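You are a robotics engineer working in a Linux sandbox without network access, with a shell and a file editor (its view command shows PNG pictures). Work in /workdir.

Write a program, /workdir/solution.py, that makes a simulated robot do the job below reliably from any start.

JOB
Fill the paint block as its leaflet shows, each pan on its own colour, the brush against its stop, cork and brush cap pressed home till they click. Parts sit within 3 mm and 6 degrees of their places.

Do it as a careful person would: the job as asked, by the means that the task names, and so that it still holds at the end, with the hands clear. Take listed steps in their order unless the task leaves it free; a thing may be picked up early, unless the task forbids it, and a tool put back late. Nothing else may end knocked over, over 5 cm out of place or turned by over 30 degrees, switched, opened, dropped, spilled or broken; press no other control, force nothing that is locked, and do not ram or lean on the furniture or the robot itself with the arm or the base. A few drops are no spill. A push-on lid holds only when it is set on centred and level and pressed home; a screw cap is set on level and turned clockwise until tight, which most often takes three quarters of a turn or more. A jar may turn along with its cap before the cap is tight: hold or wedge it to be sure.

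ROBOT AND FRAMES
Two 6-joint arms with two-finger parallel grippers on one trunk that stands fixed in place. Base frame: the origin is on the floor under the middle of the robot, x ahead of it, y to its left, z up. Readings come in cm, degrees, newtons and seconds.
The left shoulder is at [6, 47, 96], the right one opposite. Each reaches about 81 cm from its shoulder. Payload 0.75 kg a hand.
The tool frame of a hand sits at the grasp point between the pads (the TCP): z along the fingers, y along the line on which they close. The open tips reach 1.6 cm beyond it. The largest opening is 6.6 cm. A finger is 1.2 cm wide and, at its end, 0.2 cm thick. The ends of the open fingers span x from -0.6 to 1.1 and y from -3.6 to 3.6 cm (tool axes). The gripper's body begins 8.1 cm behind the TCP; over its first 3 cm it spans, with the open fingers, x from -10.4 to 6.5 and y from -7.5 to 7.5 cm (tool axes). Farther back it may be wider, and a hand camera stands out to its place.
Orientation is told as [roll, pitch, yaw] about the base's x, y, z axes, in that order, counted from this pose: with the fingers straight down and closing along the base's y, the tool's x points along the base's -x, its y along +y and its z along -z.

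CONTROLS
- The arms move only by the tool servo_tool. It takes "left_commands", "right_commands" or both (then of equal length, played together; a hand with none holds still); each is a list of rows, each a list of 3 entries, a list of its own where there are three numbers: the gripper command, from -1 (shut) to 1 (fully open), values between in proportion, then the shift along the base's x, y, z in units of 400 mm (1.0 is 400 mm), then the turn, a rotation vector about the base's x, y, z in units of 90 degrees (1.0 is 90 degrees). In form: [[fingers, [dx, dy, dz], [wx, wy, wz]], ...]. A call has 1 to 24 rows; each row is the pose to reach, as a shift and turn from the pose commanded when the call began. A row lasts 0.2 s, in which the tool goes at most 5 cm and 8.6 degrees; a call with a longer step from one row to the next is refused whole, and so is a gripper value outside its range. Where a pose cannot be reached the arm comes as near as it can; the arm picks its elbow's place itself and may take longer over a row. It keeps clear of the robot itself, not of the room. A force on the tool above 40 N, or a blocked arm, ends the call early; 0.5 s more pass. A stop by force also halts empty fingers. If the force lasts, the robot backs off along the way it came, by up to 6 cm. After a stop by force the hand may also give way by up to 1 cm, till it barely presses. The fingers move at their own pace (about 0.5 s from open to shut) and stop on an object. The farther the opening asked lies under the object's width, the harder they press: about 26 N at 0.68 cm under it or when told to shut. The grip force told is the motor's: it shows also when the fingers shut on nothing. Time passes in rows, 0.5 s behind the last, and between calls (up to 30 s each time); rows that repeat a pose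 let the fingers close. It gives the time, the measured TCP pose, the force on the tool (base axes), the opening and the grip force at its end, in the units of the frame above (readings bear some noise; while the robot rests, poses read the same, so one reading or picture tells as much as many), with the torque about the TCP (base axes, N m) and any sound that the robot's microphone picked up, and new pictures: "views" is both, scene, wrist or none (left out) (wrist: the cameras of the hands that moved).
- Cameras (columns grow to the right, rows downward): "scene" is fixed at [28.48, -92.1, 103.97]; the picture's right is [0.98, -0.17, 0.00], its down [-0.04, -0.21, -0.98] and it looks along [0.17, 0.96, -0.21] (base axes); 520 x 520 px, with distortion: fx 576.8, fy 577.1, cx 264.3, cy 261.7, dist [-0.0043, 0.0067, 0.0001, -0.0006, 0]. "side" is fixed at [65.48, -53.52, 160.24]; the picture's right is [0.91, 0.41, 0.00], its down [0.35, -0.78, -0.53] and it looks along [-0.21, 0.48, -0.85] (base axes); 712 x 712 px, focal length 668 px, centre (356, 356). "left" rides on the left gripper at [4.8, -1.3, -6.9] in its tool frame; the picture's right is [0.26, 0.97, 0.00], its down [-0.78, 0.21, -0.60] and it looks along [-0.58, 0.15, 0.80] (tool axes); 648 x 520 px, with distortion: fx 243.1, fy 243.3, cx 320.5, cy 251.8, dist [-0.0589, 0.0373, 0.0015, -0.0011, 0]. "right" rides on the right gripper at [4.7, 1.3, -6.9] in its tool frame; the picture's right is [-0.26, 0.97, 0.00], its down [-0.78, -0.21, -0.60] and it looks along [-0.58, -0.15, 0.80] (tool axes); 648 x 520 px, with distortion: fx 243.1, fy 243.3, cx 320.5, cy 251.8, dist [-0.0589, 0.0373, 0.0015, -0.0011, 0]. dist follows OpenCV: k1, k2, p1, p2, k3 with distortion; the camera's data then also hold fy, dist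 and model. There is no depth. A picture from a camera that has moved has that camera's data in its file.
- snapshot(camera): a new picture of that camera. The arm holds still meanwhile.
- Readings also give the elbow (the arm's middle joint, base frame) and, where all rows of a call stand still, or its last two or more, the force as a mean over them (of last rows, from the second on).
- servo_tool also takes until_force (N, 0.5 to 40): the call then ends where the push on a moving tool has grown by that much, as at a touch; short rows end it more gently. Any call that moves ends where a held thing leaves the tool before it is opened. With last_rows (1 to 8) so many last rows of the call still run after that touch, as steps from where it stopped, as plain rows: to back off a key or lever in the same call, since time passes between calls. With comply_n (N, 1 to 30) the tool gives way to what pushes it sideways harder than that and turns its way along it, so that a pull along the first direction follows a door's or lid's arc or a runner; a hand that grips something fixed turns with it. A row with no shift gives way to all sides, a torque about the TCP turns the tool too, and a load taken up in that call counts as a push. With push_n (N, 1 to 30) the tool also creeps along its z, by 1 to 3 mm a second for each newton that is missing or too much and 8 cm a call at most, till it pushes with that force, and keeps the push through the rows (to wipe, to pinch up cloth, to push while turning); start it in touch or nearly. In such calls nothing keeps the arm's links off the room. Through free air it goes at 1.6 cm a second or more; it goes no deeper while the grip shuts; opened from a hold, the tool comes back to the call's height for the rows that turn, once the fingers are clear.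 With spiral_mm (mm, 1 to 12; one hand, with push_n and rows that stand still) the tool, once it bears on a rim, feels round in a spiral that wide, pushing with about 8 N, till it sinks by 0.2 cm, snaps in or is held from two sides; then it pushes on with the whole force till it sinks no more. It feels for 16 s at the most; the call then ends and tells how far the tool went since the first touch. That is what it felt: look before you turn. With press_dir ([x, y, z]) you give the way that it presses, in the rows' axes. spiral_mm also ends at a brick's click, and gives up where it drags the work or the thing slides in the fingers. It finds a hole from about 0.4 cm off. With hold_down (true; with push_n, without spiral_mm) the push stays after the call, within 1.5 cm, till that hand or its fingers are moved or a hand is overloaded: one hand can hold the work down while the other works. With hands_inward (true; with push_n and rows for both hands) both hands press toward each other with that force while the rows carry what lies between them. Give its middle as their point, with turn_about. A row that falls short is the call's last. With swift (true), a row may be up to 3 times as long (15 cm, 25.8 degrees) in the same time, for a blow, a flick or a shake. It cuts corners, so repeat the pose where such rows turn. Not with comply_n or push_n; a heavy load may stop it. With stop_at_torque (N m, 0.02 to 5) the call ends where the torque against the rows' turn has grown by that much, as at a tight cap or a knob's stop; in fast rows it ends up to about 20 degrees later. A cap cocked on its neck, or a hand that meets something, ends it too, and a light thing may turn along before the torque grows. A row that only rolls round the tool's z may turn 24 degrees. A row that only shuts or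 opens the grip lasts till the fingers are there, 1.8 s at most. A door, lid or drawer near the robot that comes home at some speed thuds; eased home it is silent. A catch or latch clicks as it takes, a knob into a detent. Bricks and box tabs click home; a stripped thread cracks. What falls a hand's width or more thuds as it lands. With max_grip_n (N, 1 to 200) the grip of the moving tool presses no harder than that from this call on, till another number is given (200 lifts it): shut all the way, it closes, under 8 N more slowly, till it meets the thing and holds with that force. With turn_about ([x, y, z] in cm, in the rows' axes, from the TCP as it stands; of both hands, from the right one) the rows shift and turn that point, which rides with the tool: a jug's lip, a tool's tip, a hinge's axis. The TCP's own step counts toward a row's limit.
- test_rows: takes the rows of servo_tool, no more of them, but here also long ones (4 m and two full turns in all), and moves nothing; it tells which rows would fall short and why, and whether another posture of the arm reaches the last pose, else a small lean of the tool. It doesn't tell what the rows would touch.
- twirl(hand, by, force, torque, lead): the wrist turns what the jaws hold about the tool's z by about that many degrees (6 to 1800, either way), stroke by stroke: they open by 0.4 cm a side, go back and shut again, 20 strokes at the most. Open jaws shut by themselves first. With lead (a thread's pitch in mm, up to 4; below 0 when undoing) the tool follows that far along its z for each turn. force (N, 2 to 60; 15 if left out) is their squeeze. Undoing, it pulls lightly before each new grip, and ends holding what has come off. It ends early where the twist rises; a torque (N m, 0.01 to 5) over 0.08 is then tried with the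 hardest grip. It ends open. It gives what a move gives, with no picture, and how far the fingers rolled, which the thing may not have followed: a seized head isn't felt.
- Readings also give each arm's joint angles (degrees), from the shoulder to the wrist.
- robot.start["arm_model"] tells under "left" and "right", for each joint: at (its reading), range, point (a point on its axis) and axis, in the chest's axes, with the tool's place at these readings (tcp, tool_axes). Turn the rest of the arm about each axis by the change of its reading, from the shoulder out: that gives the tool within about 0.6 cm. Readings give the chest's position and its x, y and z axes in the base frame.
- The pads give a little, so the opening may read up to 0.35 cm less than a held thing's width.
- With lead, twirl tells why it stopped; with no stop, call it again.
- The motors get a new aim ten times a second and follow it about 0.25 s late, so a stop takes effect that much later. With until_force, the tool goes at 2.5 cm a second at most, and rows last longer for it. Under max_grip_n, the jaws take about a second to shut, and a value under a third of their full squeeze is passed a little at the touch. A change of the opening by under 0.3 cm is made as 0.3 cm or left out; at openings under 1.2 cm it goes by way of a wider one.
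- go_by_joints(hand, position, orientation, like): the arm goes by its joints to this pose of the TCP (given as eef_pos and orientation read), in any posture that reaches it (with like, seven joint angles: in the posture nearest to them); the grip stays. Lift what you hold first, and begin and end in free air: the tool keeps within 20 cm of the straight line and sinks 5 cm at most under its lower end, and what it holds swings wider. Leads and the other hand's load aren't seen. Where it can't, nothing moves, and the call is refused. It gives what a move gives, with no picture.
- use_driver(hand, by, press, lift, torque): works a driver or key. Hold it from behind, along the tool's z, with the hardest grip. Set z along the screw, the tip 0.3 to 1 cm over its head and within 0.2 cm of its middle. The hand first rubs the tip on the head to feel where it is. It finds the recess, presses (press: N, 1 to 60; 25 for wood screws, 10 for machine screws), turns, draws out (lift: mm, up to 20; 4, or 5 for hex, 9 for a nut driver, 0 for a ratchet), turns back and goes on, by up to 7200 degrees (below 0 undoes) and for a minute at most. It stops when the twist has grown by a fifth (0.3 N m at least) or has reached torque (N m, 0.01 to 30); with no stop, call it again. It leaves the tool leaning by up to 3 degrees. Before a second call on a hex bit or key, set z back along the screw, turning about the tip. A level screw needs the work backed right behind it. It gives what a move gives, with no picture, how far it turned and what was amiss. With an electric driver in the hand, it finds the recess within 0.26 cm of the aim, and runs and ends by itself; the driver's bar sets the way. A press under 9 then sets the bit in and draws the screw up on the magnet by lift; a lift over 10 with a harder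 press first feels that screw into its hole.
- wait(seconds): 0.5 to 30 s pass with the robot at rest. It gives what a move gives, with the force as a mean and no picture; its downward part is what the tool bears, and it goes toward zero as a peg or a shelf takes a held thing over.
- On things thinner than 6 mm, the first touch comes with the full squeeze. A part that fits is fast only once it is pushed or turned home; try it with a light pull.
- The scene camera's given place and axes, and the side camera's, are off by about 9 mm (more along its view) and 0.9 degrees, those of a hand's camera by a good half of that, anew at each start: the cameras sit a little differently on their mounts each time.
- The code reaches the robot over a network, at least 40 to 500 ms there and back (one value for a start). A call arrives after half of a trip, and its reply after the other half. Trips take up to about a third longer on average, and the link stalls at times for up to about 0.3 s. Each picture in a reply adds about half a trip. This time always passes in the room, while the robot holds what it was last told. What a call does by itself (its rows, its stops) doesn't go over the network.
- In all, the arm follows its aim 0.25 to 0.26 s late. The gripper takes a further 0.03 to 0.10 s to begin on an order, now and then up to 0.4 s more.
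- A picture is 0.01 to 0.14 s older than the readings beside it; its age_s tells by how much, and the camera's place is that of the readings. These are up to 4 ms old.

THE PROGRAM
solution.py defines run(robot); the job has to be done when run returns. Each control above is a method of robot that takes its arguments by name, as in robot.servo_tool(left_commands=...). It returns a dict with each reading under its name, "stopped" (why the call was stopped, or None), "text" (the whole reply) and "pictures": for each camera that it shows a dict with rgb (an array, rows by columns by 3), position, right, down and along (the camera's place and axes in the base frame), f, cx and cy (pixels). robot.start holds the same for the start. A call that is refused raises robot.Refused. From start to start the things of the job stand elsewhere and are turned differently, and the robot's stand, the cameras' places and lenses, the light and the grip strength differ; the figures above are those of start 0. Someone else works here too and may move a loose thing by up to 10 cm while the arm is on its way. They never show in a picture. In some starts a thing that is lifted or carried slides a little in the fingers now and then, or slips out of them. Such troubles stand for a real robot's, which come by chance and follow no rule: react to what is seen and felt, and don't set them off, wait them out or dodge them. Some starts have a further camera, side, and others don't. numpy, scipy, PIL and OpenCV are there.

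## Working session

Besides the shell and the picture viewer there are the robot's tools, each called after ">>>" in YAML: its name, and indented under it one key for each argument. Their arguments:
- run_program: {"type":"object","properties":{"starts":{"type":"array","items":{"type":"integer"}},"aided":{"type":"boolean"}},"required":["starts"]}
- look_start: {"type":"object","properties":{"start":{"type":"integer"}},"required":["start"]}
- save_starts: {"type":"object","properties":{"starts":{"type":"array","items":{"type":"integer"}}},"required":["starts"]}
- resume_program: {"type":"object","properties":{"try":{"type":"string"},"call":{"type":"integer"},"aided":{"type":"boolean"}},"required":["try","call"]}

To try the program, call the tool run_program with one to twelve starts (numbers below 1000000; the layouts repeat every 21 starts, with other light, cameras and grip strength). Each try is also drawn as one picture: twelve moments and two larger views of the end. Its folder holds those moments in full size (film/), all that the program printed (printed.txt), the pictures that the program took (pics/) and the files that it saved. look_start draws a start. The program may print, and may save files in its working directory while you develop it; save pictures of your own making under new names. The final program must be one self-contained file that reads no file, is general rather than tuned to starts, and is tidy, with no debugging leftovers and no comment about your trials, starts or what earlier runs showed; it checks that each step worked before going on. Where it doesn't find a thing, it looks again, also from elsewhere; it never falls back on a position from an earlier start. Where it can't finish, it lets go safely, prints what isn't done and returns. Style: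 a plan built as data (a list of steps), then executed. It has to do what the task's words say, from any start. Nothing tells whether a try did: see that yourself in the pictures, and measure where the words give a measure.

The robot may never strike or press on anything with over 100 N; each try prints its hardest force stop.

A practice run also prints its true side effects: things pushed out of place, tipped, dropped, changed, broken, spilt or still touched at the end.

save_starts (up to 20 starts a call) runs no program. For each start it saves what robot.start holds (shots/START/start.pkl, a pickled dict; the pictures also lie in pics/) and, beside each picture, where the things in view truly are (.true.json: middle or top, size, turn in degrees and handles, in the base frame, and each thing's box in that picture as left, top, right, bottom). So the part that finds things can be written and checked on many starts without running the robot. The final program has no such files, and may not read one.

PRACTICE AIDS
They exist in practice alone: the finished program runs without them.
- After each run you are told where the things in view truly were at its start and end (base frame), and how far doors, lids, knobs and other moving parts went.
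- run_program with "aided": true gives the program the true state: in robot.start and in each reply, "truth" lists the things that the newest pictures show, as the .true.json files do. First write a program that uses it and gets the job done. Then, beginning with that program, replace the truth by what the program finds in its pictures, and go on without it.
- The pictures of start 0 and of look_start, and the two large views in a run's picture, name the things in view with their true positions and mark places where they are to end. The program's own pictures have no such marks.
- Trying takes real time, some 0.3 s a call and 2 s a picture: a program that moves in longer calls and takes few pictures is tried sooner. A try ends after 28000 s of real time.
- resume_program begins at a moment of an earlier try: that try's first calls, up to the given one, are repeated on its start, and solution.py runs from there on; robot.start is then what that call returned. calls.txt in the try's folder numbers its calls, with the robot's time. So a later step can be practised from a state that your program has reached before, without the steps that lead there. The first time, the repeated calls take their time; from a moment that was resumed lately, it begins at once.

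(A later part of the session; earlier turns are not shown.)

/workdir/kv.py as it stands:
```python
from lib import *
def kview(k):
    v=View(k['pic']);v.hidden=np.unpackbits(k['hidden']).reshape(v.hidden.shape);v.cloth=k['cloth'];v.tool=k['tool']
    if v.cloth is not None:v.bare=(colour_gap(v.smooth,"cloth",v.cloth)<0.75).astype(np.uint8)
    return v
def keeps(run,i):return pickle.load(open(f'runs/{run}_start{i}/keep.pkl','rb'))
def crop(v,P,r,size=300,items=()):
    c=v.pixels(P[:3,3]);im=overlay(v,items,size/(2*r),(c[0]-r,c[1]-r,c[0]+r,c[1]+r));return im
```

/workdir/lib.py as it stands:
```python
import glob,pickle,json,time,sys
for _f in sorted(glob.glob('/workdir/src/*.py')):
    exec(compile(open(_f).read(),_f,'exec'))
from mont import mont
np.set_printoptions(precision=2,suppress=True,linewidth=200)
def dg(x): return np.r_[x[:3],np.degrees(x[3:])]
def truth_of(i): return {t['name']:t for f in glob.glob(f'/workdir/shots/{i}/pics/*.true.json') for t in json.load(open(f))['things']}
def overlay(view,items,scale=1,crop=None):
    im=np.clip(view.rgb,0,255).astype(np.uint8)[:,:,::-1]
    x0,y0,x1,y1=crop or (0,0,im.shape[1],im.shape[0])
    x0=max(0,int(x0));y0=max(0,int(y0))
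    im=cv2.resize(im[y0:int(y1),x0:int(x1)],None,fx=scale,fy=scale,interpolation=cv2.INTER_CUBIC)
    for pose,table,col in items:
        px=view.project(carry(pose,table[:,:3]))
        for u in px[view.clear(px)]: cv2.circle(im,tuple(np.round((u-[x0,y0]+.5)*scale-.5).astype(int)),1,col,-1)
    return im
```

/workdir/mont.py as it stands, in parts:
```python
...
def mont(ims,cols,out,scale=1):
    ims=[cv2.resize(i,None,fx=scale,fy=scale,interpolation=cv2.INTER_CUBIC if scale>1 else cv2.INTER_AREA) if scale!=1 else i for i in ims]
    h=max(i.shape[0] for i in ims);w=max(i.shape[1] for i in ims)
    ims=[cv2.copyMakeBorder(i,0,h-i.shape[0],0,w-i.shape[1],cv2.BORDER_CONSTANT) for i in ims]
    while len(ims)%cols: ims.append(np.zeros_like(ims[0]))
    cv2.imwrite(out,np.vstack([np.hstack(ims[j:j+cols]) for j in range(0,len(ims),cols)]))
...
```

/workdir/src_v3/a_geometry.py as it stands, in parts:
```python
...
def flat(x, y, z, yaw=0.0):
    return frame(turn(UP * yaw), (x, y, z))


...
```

```bash
cd /workdir && cat > u6.py <<'EOF'
from kv import *
ims=[]
for i,n in((3,149),(4,164),(8,153)):
    k=[k for k in keeps('032',i) if k['n']==n and k['tag']=='search'][0]
    v=kview(k);ims.append(crop(v,k['block']@flat(4,-4.8,.6),60,500))
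mont(ims,3,'a.png')
EOF
python u6.py; for s in 0; do echo == $s; grep -E "DROPPED|CAP|tight|TROUBLE|pick|LOST" runs/032_start$s/dev.txt | sed -n '/DROPPED cap 2/,$p' | cut -c1-260 | sed "s/'size': .1.3, 1.3, 4.2., //; s/, 'foot_top.*//" | head -50; done
```

```text
== 0
[170] DROPPED cap 2 8.9 0.7 14
[172] TROUBLE let go ['act', '_drop']
[177]    CAP lost TRUE [{'name': 'brass brush cap', 'centre': [81.7, -51.3, 0.7], 'yaw': -126.0, 'tilt': 90
[181]    CAP lost TRUE [{'name': 'brass brush cap', 'centre': [81.7, -51.3, 0.7], 'yaw': -126.0, 'tilt': 90
[186]    CAP [40.69  7.13 76.21] yaw 81 pitch 0 in block [-4.55 -6.71  0.61] TRUE [{'name': 'brass brush cap', 'centre': [81.7, -51.3, 0.7], 'yaw': -126.0, 'tilt': 90
[186] pick cap left at [40.69  7.13 76.21] lean 15 swerve 130
[187]    CAP [40.71  7.15 76.33] yaw 81 pitch 1 in block [-4.51 -6.63  0.73] TRUE [{'name': 'brass brush cap', 'centre': [81.7, -51.3, 0.7], 'yaw': -126.0, 'tilt': 90
[190]    tight hold [ 0.5   0.   -0.35] span 1.3
[190]    picked True 1.15 [-0.12  0.    0.12 -0.27 -0.26  0.03]
[196]    CAP [41.33 17.59 74.67] yaw -39 pitch 0 in block [-14.91  -8.3   -0.93] TRUE [{'name': 'brass brush cap', 'centre': [81.7, -51.3, 0.7], 'yaw': -126.0, 'tilt': 90
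[196] pick cap left at [41.33 17.59 74.67] lean 0 swerve 1
[197]    CAP [41.26 17.66 74.68] yaw -39 pitch 0 in block [-14.93  -8.29  -0.92] TRUE [{'name': 'brass brush cap', 'centre': [81.7, -51.3, 0.7], 'yaw': -126.0, 'tilt': 90
[200]    picked True 1.15 [-0.11  0.   -0.11  0.14 -0.16 -0.08]
[205]    CAP [41.73 17.33 74.67] yaw -39 pitch 0 in block [-14.71  -7.78  -0.93] TRUE [{'name': 'brass brush cap', 'centre': [81.7, -51.3, 0.7], 'yaw': -126.0, 'tilt': 90
[205] pick cap left at [41.73 17.33 74.67] lean 0 swerve 0
[206]    CAP [41.72 17.31 74.68] yaw -39 pitch 0 in block [-14.7   -7.78  -0.92] TRUE [{'name': 'brass brush cap', 'centre': [81.7, -51.3, 0.7], 'yaw': -126.0, 'tilt': 90
[209]    picked True 1.15 [ 0.05  0.   -0.   -0.01  0.21  0.02]
[214]    CAP [41.54 17.61 74.68] yaw -40 pitch 0 in block [-14.95  -8.02  -0.92] TRUE [{'name': 'brass brush cap', 'centre': [81.7, -51.3, 0.7], 'yaw': -126.0, 'tilt': 90
[214] pick cap left at [41.54 17.61 74.68] lean 0 swerve 0
[215]    CAP [41.53 17.59 74.67] yaw -40 pitch 0 in block [-14.95  -8.03  -0.93] TRUE [{'name': 'brass brush cap', 'centre': [81.7, -51.3, 0.7], 'yaw': -126.0, 'tilt': 90
[218]    picked True 1.15 [-0.17  0.   -0.23 -0.03 -0.35  0.18]
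[223]    CAP [41.46 17.85 74.69] yaw -39 pitch 0 in block [-15.18  -8.16  -0.91] TRUE [{'name': 'brass brush cap', 'centre': [81.7, -51.3, 0.7], 'yaw': -126.0, 'tilt': 90
[223] pick cap left at [41.46 17.85 74.69] lean 0 swerve 0
[224]    CAP [41.44 17.85 74.68] yaw -39 pitch 0 in block [-15.18  -8.16  -0.92] TRUE [{'name': 'brass brush cap', 'centre': [81.7, -51.3, 0.7], 'yaw': -126.0, 'tilt': 90
[227]    picked True 1.15 [ 0.09  0.    0.07 -0.13  0.24 -0.06]
[232]    CAP [41.63 17.79 74.67] yaw -40 pitch 0 in block [-15.15  -7.97  -0.93] TRUE [{'name': 'brass brush cap', 'centre': [81.7, -51.3, 0.7], 'yaw': -126.0, 'tilt': 90
[232] pick cap left at [41.63 17.79 74.67] lean 0 swerve 0
[233]    CAP [41.64 17.78 74.68] yaw -39 pitch 0 in block [-15.15  -7.96  -0.92] TRUE [{'name': 'brass brush cap', 'centre': [81.7, -51.3, 0.7], 'yaw': -126.0, 'tilt': 90
[236]    picked True 1.15 [ 0.05  0.   -0.04 -0.12  0.24  0.14]
[241]    CAP [41.35 18.03 74.69] yaw -39 pitch 0 in block [-15.33  -8.28  -0.91] TRUE [{'name': 'brass brush cap', 'centre': [81.7, -51.3, 0.7], 'yaw': -126.0, 'tilt': 90
[241] pick cap left at [41.35 18.03 74.69] lean 0 swerve 0
[242]    CAP [41.38 18.03 74.67] yaw -39 pitch 0 in block [-15.31  -8.27  -0.93] TRUE [{'name': 'brass brush cap', 'centre': [81.7, -51.3, 0.7], 'yaw': -126.0, 'tilt': 90
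[245]    picked True 1.15 [-0.15  0.   -0.15  0.09 -0.36  0.01]
[250]    CAP [41.49 17.76 74.67] yaw -39 pitch 0 in block [-15.11  -8.12  -0.93] TRUE [{'name': 'brass brush cap', 'centre': [81.7, -51.3, 0.7], 'yaw': -126.0, 'tilt': 90
[250] pick cap left at [41.49 17.76 74.67] lean 0 swerve 1
[251]    CAP [41.48 17.78 74.69] yaw -39 pitch 0 in block [-15.11  -8.12  -0.91] TRUE [{'name': 'brass brush cap', 'centre': [81.7, -51.3, 0.7], 'yaw': -126.0, 'tilt': 90
[254]    picked True 1.15 [-0.07  0.   -0.04  0.04 -0.28  0.02]
[259]    CAP [41.62 17.7  74.69] yaw -39 pitch 0 in block [-15.05  -7.94  -0.91] TRUE [{'name': 'brass brush cap', 'centre': [81.7, -51.3, 0.7], 'yaw': -126.0, 'tilt': 90
[259] pick cap left at [41.62 17.7  74.69] lean 0 swerve 1
[260]    CAP [41.68 17.71 74.68] yaw -39 pitch 0 in block [-15.06  -7.93  -0.92] TRUE [{'name': 'brass brush cap', 'centre': [81.7, -51.3, 0.7], 'yaw': -126.0, 'tilt': 90
[263]    picked True 1.15 [ 0.    0.   -0.06  0.05  0.03  0.1 ]
[268]    CAP [41.42 17.95 74.68] yaw -39 pitch 0 in block [-15.27  -8.19  -0.92] TRUE [{'name': 'brass brush cap', 'centre': [81.7, -51.3, 0.7], 'yaw': -126.0, 'tilt': 90
[268] pick cap left at [41.42 17.95 74.68] lean 0 swerve 1
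[269]    CAP [41.43 17.99 74.67] yaw -39 pitch 0 in block [-15.27  -8.18  -0.93] TRUE [{'name': 'brass brush cap', 'centre': [81.7, -51.3, 0.7], 'yaw': -126.0, 'tilt': 90
[272]    picked True 1.15 [-0.    0.    0.07 -0.04 -0.08 -0.03]
[277]    CAP [41.68 17.82 74.67] yaw -40 pitch 0 in block [-15.19  -7.92  -0.93] TRUE [{'name': 'brass brush cap', 'centre': [81.7, -51.3, 0.7], 'yaw': -126.0, 'tilt': 90
[277] TROUBLE the cap can't be taken in a way that serves ['act', '_drop', 'fetch']
[279] pick cap left at [41.68 17.82 74.67] lean 0 swerve 0
[280]    CAP [41.61 17.88 74.68] yaw -39 pitch 0 in block [-15.19  -7.93  -0.92] TRUE [{'name': 'brass brush cap', 'centre': [81.7, -51.3, 0.7], 'yaw': -126.0, 'tilt': 90
[283]    picked True 1.15 [-0.08  0.   -0.19  0.01 -0.05  0.13]
```

View /workdir/a.png

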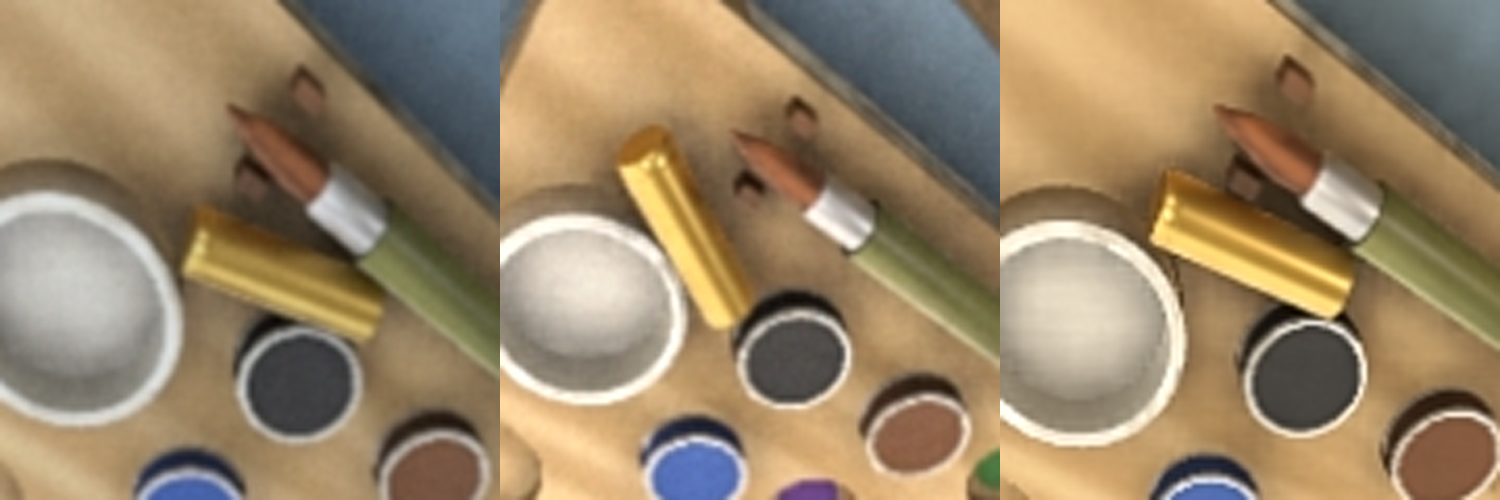

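```bash
cd /workdir && cat > dl.sh <<'EOF'
grep -E "DROPPED|CAP|tight|TROUBLE|pick|LOST|put down" runs/$1_start$2/dev.txt | sed -n "/DROPPED cap $3/,/DROPPED cap $4/p" | sed "s/'name': 'brass brush cap', //; s/'size': .1.3, 1.3, 4.2., //; s/, 'foot_top.*//; s/'centre': //; s/\['act', '_drop', //" | cut -c1-190
EOF
sh dl.sh 032 6 0 1; sh dl.sh 032 6 3 9 | head -40; echo; sh dl.sh 032 2 2 3; echo; sh dl.sh 032 3 0 1 | head -8; echo;  sh dl.sh 032 2 4 9 | head -20
```

```text
[117] DROPPED cap 0 6.1 -3.7 12
[119] TROUBLE let go ['act', '_drop']
[124]    CAP lost TRUE [{[40.6, -4.5, 76.3], 'yaw': 170.0, 'tilt': 90
[128]    CAP lost TRUE [{[40.6, -4.5, 76.3], 'yaw': 170.0, 'tilt': 90
[133]    CAP lost TRUE [{[40.6, -4.5, 76.3], 'yaw': 170.0, 'tilt': 90
[137]    CAP lost TRUE [{[40.6, -4.5, 76.3], 'yaw': 170.0, 'tilt': 90
[142]    CAP [39.32  6.11 76.19] yaw 88 pitch 0 in block [-4.53 -6.76  0.59] TRUE [{[40.6, -4.5, 76.3], 'yaw': 170.0, 'tilt': 90
[142] pick cap left at [39.32  6.11 76.19] lean 15 swerve 139
[144]    CAP [39.21  5.62 76.28] yaw 87 pitch 2 in block [-4.05 -6.79  0.68] TRUE [{[40.6, -4.5, 76.3], 'yaw': 170.0, 'tilt': 90
[147]    tight hold [ 1.    0.   -0.35] span 1.3
[147]    picked True 1.19 [-0.1  -0.    0.14 -0.03  0.28  0.18]
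[147] TROUBLE there is no room to put the cap down 'fetch', 'g', 'free_rod', 'empty', 'g', 'put_down']
[155]    CAP [39.69 15.48 74.69] yaw 2 pitch 0 in block [-13.9   -6.58  -0.91] TRUE [{[40.6, -4.5, 76.3], 'yaw': 171.0, 'tilt': 90
[155]    put down
[159]    LOST cap
[159]    CAP lost TRUE [{[40.6, -4.5, 76.3], 'yaw': 171.0, 'tilt': 90
[159]    CAP lost TRUE [{[40.6, -4.5, 76.3], 'yaw': 171.0, 'tilt': 90
[162]    CAP lost TRUE [{[40.6, -4.5, 76.3], 'yaw': 171.0, 'tilt': 90
[166]    CAP lost TRUE [{[40.6, -4.5, 76.3], 'yaw': 171.0, 'tilt': 90
[171]    CAP [40.38 -4.53 76.21] yaw 81 pitch 0 in block [ 6.02 -5.03  0.61] TRUE [{[40.6, -4.5, 76.3], 'yaw': 171.0, 'tilt': 90
[171] pick cap right at [40.38 -4.53 76.21] lean 0 swerve 30
[172]    CAP [40.4  -4.53 76.19] yaw 81 pitch -1 in block [ 6.03 -5.04  0.59] TRUE [{[40.6, -4.5, 76.3], 'yaw': 171.0, 'tilt': 90
[175]    tight hold [ 0.    0.   -0.25] span 4.2
[175]    picked True 4.14 [-0.1   0.   -0.18 -0.31  0.01  0.02]
[180]    CAP [ 44.67 -13.73  74.67] yaw 40 pitch 0 in block [15.05 -0.41 -0.93] TRUE [{[44.8, -13.6, 74.7], 'yaw': 130.0, 'tilt': 90
[180]    put down
[181]    CAP [ 44.7  -13.75  74.66] yaw 39 pitch 0 in block [15.   -0.27 -0.94] TRUE [{[44.8, -13.6, 74.7], 'yaw': 130.0, 'tilt': 90
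[181] pick cap right at [ 44.7  -13.75  74.66] lean 5 swerve 179
[183]    CAP [ 44.68 -13.78  74.66] yaw -140 pitch 0 in block [15.06 -0.37 -0.94] TRUE [{[44.8, -13.6, 74.7], 'yaw': 130.0, 'tilt': 90
[186]    picked True 1.21 [ 0.12  0.   -0.03 -0.14  0.12  0.3 ]
[190] DROPPED cap 1 6.8 0.1 -15
[241] DROPPED cap 3 4.6 -4.6 -20
[243] TROUBLE let go ['act', '_drop']
[248]    CAP [40.82 -3.35 76.19] yaw 67 pitch 2 in block [ 4.84 -4.65  0.59] TRUE [{[41.0, -3.3, 76.3], 'yaw': 158.0, 'tilt': 90
[248] TROUBLE the fingers can't get at the cap 'fetch', 'g', 'free_rod']
[250] pick cap left at [40.82 -3.35 76.19] lean 15 swerve 122
[252]    CAP [40.51 -4.06 76.15] yaw 68 pitch 0 in block [ 5.5  -4.93  0.55] TRUE [{[41.0, -3.3, 76.3], 'yaw': 158.0, 'tilt': 90
[255]    tight hold [ 1.5   0.   -0.35] span 1.3
[255]    picked True 1.19 [ 0.19 -0.    0.16  0.23  0.16 -0.21]
[262]    LOST cap
[262]    CAP lost TRUE [{[39.0, 13.2, 74.6], 'yaw': -118.0, 'tilt': 90
[262]    CAP lost TRUE [{[39.0, 13.2, 74.6], 'yaw': -118.0, 'tilt': 90
[262]    put down
[265]    CAP lost TRUE [{[39.0, 13.2, 74.6], 'yaw': -118.0, 'tilt': 90
[269]    CAP lost TRUE [{[39.0, 13.2, 74.6], 'yaw': -118.0, 'tilt': 90
[274]    CAP lost TRUE [{[39.0, 13.2, 74.6], 'yaw': -118.0, 'tilt': 90
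[278]    CAP lost TRUE [{[39.0, 13.2, 74.6], 'yaw': -118.0, 'tilt': 90
[283]    CAP lost TRUE [{[39.0, 13.2, 74.6], 'yaw': -118.0, 'tilt': 90
[283] TROUBLE not in sight: cap 'fetch', 'find_lost', 'search']
[287]    CAP lost TRUE [{[39.0, 13.2, 74.6], 'yaw': -118.0, 'tilt': 90
[291]    CAP lost TRUE [{[39.0, 13.2, 74.6], 'yaw': -118.0, 'tilt': 90
[296]    CAP lost TRUE [{[39.0, 13.2, 74.6], 'yaw': -118.0, 'tilt': 90
[300]    CAP lost TRUE [{[39.0, 13.2, 74.6], 'yaw': -118.0, 'tilt': 90
[305]    CAP lost TRUE [{[39.0, 13.2, 74.6], 'yaw': -118.0, 'tilt': 90
[305] TROUBLE not in sight: cap 'fetch', 'find_lost', 'search']
[316]    LOST red
[316]    LOST orange
[316]    LOST yellow
[316]    LOST purple
[316]    LOST pink
[316]    LOST pot
[316]    LOST cork
[316]    LOST green
[316]    CAP lost TRUE [{[39.0, 13.2, 74.6], 'yaw': -118.0, 'tilt': 90
[319]    CAP lost TRUE [{[39.0, 13.2, 74.6], 'yaw': -118.0, 'tilt': 90
[323]    CAP lost TRUE [{[39.0, 13.2, 74.6], 'yaw': -118.0, 'tilt': 90
[328]    CAP lost TRUE [{[39.0, 13.2, 74.6], 'yaw': -118.0, 'tilt': 90
[332]    CAP [38.82 13.16 74.65] yaw 157 pitch 0 in block [-11.56  -7.39  -0.95] TRUE [{[39.0, 13.2, 74.6], 'yaw': -118.0, 'tilt': 90
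[332] pick cap left at [38.82 13.16 74.65] lean 0 swerve -157
[335]    CAP [38.64 13.22 74.63] yaw 152 pitch 4 in block [-11.53  -7.47  -0.97] TRUE [{[39.0, 13.2, 74.6], 'yaw': -118.0, 'tilt': 90
[338]    tight hold [ 1.25  0.   -0.35] span 1.3

[146] DROPPED cap 2 6.9 -2.5 -5
[148] TROUBLE let go ['act', '_drop']
[153]    CAP lost TRUE [{[43.3, -5.2, 76.7], 'yaw': -24.0, 'tilt': 69
[157]    CAP [39.97  4.62 76.16] yaw 82 pitch -2 in block [-2.65 -6.63  0.56] TRUE [{[43.3, -5.2, 76.7], 'yaw': -24.0, 'tilt': 69
[157] pick cap right at [39.97  4.62 76.16] lean 15 swerve 25
[158]    CAP [39.98  4.79 76.34] yaw 82 pitch 1 in block [-2.96 -6.64  0.74] TRUE [{[43.3, -5.2, 76.7], 'yaw': -24.0, 'tilt': 69
[161]    tight hold [-1.25  0.   -0.35] span 1.3
[161]    picked True 1.15 [ 0.05  0.   -0.05  0.09  0.08  0.17]
[169]    CAP [ 52.21 -16.13  74.69] yaw 34 pitch 0 in block [15.96  8.49 -0.91] TRUE [{[43.3, -5.2, 76.7], 'yaw': -22.0, 'tilt': 69
[169]    put down
[171]    LOST cap
[171]    CAP lost TRUE [{[43.3, -5.2, 76.7], 'yaw': -22.0, 'tilt': 69
[171]    CAP lost TRUE [{[43.3, -5.2, 76.7], 'yaw': -22.0, 'tilt': 69
[173]    CAP lost TRUE [{[43.3, -5.2, 76.7], 'yaw': -22.0, 'tilt': 69
[177]    CAP [43.55 -5.18 76.66] yaw 100 pitch -26 in block [ 6.38 -1.66  1.06] TRUE [{[43.3, -5.2, 76.7], 'yaw': -22.0, 'tilt': 69
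[177] pick cap right at [43.55 -5.18 76.66] lean 30 swerve 52
[178]    CAP [43.51 -5.58 76.54] yaw 77 pitch 24 in block [ 6.88 -1.7   0.94] TRUE [{[43.3, -5.2, 76.7], 'yaw': -22.0, 'tilt': 69
[178]    tight hold [ 0.75  0.   -0.35] span 1.3
[178]    picked False 2.34 
[178] pick cap right at [43.51 -5.58 76.54] lean 30 swerve 29
[180]    CAP [43.61 -5.16 75.77] yaw 80 pitch 1 in block [ 6.55 -1.61  0.17] TRUE [{[43.3, -5.2, 76.7], 'yaw': -22.0, 'tilt': 69
[184]    tight hold [-1.    0.   -0.35] span 1.3
[184]    picked True 1.17 [ 0.22  0.    0.45 -0.41  0.49 -0.09]
[186] TROUBLE something lies where the cap was to be put down 'fetch', 'g', 'free_rod', 'empty', 'g', 'put_down']
[193]    CAP [ 47.41 -25.79  74.7 ] yaw 27 pitch -1 in block [26.14  5.28 -0.9 ] TRUE [{[47.2, -25.5, 74.6], 'yaw': -63.0, 'tilt': 90
[193]    put down
[194]    CAP [ 47.43 -25.77  74.69] yaw 27 pitch 0 in block [26.12  5.29 -0.91] TRUE [{[47.2, -25.5, 74.6], 'yaw': -63.0, 'tilt': 90
[194] pick cap right at [ 47.43 -25.77  74.69] lean 0 swerve -180
[196]    CAP [ 47.31 -25.91  74.61] yaw -153 pitch 0 in block [26.28  5.2  -0.99] TRUE [{[47.2, -25.5, 74.6], 'yaw': -63.0, 'tilt': 90
[199]    picked True 1.18 [-0.01  0.   -0.08 -0.05  0.1  -0.1 ]
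[200] DROPPED cap 3 8.6 -3.1 -21

[106] DROPPED cap 0 7.2 0.6 13
[108] TROUBLE let go ['act', '_drop']
[113]    CAP [51.12 -3.96 76.28] yaw 90 pitch 1 in block [7.46 5.19 0.68] TRUE [{[51.4, -4.0, 76.0], 'yaw': 36.0, 'tilt': 77
[113] pick cap right at [51.12 -3.96 76.28] lean 15 swerve 46
[114]    CAP [50.98 -3.89 76.19] yaw 94 pitch 1 in block [7.37 5.05 0.59] TRUE [{[51.4, -4.0, 76.0], 'yaw': 36.0, 'tilt': 77
[117]    tight hold [ 0.    0.   -0.25] span 4.2
[117]    picked True 4.21 [-0.1  -0.   -0.13 -0.06  0.02 -0.15]
[122]    CAP [ 55.33 -15.03  74.64] yaw 27 pitch -1 in block [18.45  9.53 -0.96] TRUE [{[55.5, -15.0, 74.6], 'yaw': -62.0, 'tilt': 90

[225] DROPPED cap 4 7.1 -5.4 -14
[227] TROUBLE let go ['act', '_drop']
[232]    CAP [40.31 -5.38 76.21] yaw -113 pitch -1 in block [ 7.23 -4.9   0.61] TRUE [{[40.1, -5.3, 76.2], 'yaw': -22.0, 'tilt': 90
[232] pick cap right at [40.31 -5.38 76.21] lean 0 swerve -163
[233]    CAP [40.35 -5.51 76.12] yaw -112 pitch 0 in block [ 7.36 -4.9   0.52] TRUE [{[40.1, -5.3, 76.2], 'yaw': -22.0, 'tilt': 90
[236]    tight hold [ 0.   -0.4  -0.25] span 4.2
[236]    picked True 4.13 [ 0.02 -0.   -0.    0.04 -0.1  -0.12]
[242]    CAP [ 47.11 -25.1   74.68] yaw 27 pitch 0 in block [25.65  4.79 -0.92] TRUE [{[47.0, -24.9, 74.7], 'yaw': 118.0, 'tilt': 90
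[242]    put down
[243]    CAP [ 47.21 -25.13  74.68] yaw 28 pitch 0 in block [25.52  4.91 -0.92] TRUE [{[47.0, -24.9, 74.7], 'yaw': 118.0, 'tilt': 90
[243] pick cap right at [ 47.21 -25.13  74.68] lean 0 swerve 0
[245]    CAP [ 47.25 -25.07  74.67] yaw 27 pitch 0 in block [25.46  4.94 -0.93] TRUE [{[47.0, -24.9, 74.7], 'yaw': 118.0, 'tilt': 90
[248]    picked True 1.2 [-0.07  0.   -0.02  0.16 -0.28 -0.1 ]
[251] TROUBLE the cap doesn't come in front of the bristles ['act', 'thread', 'g', 'face_bristles']
[259]    CAP [ 47.32 -25.42  74.67] yaw 27 pitch 0 in block [26.02  4.95 -0.93] TRUE [{[47.1, -25.2, 74.6], 'yaw': -62.0, 'tilt': 90
[259]    put down
[260]    LOST brush
[260] TROUBLE the brush is not in its place ['act', 'lay', 'g', 'inspect']
[265]    CAP [ 47.32 -25.42  74.67] yaw 27 pitch 0 in block [25.99  4.98 -0.93] TRUE [{[47.1, -25.2, 74.6], 'yaw': -62.0, 'tilt': 90
[265] pick brush right at [ 50.88 -16.59  74.94] lean 15 swerve 179
```

```bash
cd /workdir; ls; wc -l src/*.py
```

```text
a.png
b.png
base.py
build.py
c.png
dev.py
dev.txt
dev_log.py
dl.sh
e1.py
e10.py
e11.py
e2.py
e3.py
e4.py
e5.py
e6.py
e7.py
e8.py
e9.py
ed.py
g1.py
g2.py
g3.py
g4.py
g5.py
g6.py
g7.py
g8.py
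judge.py
kshow.py
kv.py
lib.py
m1.py
m2.py
m3.py
m4.py
m5.py
m6.py
m7.py
m8.py
maps.py
mont.py
my
o1.txt
o2.txt
p1.py
p2.py
p3.py
p4.py
pics
q1.py
q10.py
q11.py
q12.py
q13.py
q14.py
q15.py
q16.py
q17.py
q18.py
q19.py
q2.py
q20.py
q21.py
q22.py
q23.py
q24.py
q3.py
q4.py
q5.py
q6.py
q7.py
q8.py
q9.py
rp.py
runs
shots
smap.py
solution.py
solution_030.py
src
src_v0
src_v1
src_v2
src_v3
start0
sv.py
t1.py
t10.py
t11.py
t2.py
t3.py
t4.py
t5.py
t5b.py
t6.py
t7.py
t8.py
t9.py
u1.py
u2.py
u3.py
u4.py
u5.py
u6.py
v1.py
v2.py
v3.py
v4.py
v5.py
v6.py
v7.py
w1.py
w2.py
w3.py
w3_src.py
w4.py
w5.py
w6.py
w7.py
w8.py
x1.py
x2.py
x3.py
x4.py
x5.py
x6.py
x7.py
x_cap.py
x_capdrop.py
x_drop.py
x_top.py
xcommon.py
    91 src/a_geometry.py
    48 src/b_kit.py
   312 src/c_vision.py
   253 src/d_arm.py
    86 src/e_sight.py
   242 src/f_finding.py
    90 src/fb_fallen.py
    98 src/g_bench.py
   335 src/h_scene.py
   365 src/i_hands.py
   143 src/j_block.py
   280 src/k_job.py
    46 src/l_run.py
  2389 total
```

```bash
cd /workdir; cat src/a_geometry.py src/b_kit.py
```

```text
"""Fills a travel paint block with its pans, dish, pot, cork, brush and brush cap, by the hands' cameras.

The job is the list PLAN at the end of the file; run() works through it.
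"""
import copy
from itertools import product

import cv2
import numpy as np
from scipy.linalg import block_diag
from scipy.optimize import linear_sum_assignment
from scipy.spatial.transform import Rotation

inv = np.linalg.inv
norm = np.linalg.norm
AHEAD, LEFT, UP = np.eye(3)


# ---------------------------------------------------------------- geometry (cm, radians)

def unit(v):
    return np.asarray(v, float) / np.maximum(norm(v, axis=-1, keepdims=True), 1e-12)


def turn(vector):
    return cv2.Rodrigues(np.asarray(vector, float))[0]


def turn_vector(rotation):
    return Rotation.from_matrix(rotation[:3, :3]).as_rotvec()


def frame(rotation=np.eye(3), origin=(0, 0, 0)):
    pose = np.eye(4)
    pose[:3, :3] = rotation
    pose[:3, 3] = origin
    return pose


def flat(x, y, z, yaw=0.0):
    return frame(turn(UP * yaw), (x, y, z))


def shifted(poses, shift):
    return frame(origin=shift) @ poses


def carry(pose, points):
    return np.asarray(points, float) @ pose[:3, :3].T + pose[:3, 3]


def nudged(pose, step):
    """The pose after a shift and a turn about its origin, both in the parent's axes."""
    return frame(turn(step[3:]) @ pose[:3, :3], pose[:3, 3] + step[:3])


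def gap(pose, other):
    """The step that nudges `pose` onto `other`."""
    return np.r_[other[:3, 3] - pose[:3, 3], turn_vector(other[:3, :3] @ pose[:3, :3].T)]


def heading(vector):
    return np.arctan2(vector[1], vector[0])


def along(angle):
    return np.array([np.cos(angle), np.sin(angle), 0.0])


def wrap(angle):
    return (angle + np.pi) % (2 * np.pi) - np.pi


def ring(count):
    angles = np.arange(count) * 2 * np.pi / count
    return np.c_[np.cos(angles), np.sin(angles), np.zeros(count)]


def box_corners(low, high):
    return np.array([[x, y, z] for x in (low[0], high[0]) for y in (low[1], high[1])
                     for z in (low[2], high[2])], float)


def upright(matrix):
    """The rotation nearest to a matrix."""
    u, _, v = np.linalg.svd(matrix)
    return u @ v


def tilt(pose):
    return np.arccos(np.clip(pose[2, 2], -1, 1))
# ---------------------------------------------------------------- the kit, as its leaflet shows it

TABLE = 74.0
BLOCK_HALF = np.array([10.0, 8.2])
BLOCK_HEIGHT = 1.6
WELL_DEPTH = 0.7
DISH_FLOOR = 1.2                                        # over the table, when the dish is in its well

# Colours as they look where the table's cloth looks like CLOTH.
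CLOTH = np.array([160.0, 183.0, 200.0])
WOOD = np.array([250.0, 205.0, 140.0])
WHITE = np.array([280.0, 277.0, 270.0])
PAINT = {"red": (232, 83, 77), "orange": (280, 175, 105), "yellow": (280, 250, 105),
         "blue": (103, 135, 215), "purple": (146, 98, 185), "pink": (280, 197, 216),
         "black": (90, 87, 86), "brown": (159, 115, 88), "green": (114, 177, 103)}
COLOURS = dict(PAINT, cloth=CLOTH, dish=(240, 236, 226), pot=(65, 125, 116), cork=(238, 187, 112),
               brush=(146, 146, 90), ferrule=(225, 222, 220), bristles=(180, 110, 72), cap=(245, 210, 105),
               white=WHITE)
DARKEST = {"cloth": 0.5, "dish": 0.6, "pot": 0.25, "brush": 0.6, "ferrule": 0.55, "bristles": 0.55, "cap": 0.4,
           "white": 0.6}
BRIGHTEST = {"cap": 1.7}
LENIENCE = {"ferrule": 0.5, "bristles": 0.7, "cap": 0.6}

# Round parts stand on a foot (radius, height); rods lie on their side (radius, length).
CAPPED = "capped brush"
SIZES = {**{name: (1.4, 1.6) for name in PAINT}, "dish": (2.4, 1.8), "pot": (2.0, 4.2), "cork": (2.0, 2.2),
         "brush": (0.65, 12.6), "cap": (0.65, 4.2), CAPPED: (0.65, 13.8)}
PARTS = [name for name in SIZES if name != CAPPED]
BRUSHES, RODS = ("brush", CAPPED), ("brush", CAPPED, "cap")

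# The height of a rod's axis over the table, and its doubt: the brush may lie on its rest or beside it.
LYING = {"brush": (1.15, 0.3), CAPPED: (0.65, 0.04), "cap": (0.65, 0.04)}

BRUSH_TIP, CAP_MOUTH = 6.3 * AHEAD, -2.1 * AHEAD

# Wells in the block's frame, whose origin is the middle of its top: x, y, radius.
WELLS = {name: (1.6 - 4.4 * (i % 3), 5.6 - 4.4 * (i // 3), 1.45) for i, name in enumerate(PAINT)}
WELLS.update(dish=(6.6, -1.6, 2.45), pot=(6.6, 5.0, 2.05))

# The brush's bed along the block's edge: its stop and its two pairs of pegs.
BED = -6.7
FITTINGS = [box_corners((-7.2, BED - 0.8, 0), (-6.6, BED + 0.8, 1.0))] + [
    box_corners((x - 0.3, BED - 1.1, 0), (x + 0.3, BED + 1.1, 0.62)) for x in (-4.8, 4.8)]

# Where each part belongs. The brush's x points to its tip, the cap's to its closed end.
HOMES = {name: flat(x, y, -WELL_DEPTH) for name, (x, y, _) in WELLS.items()}
HOMES.update({"cork": shifted(HOMES["pot"], UP * 3.24), "cap": flat(4.5, BED, 0.65),
              **{name: flat(-0.3, BED, 0.65) for name in BRUSHES}})
```

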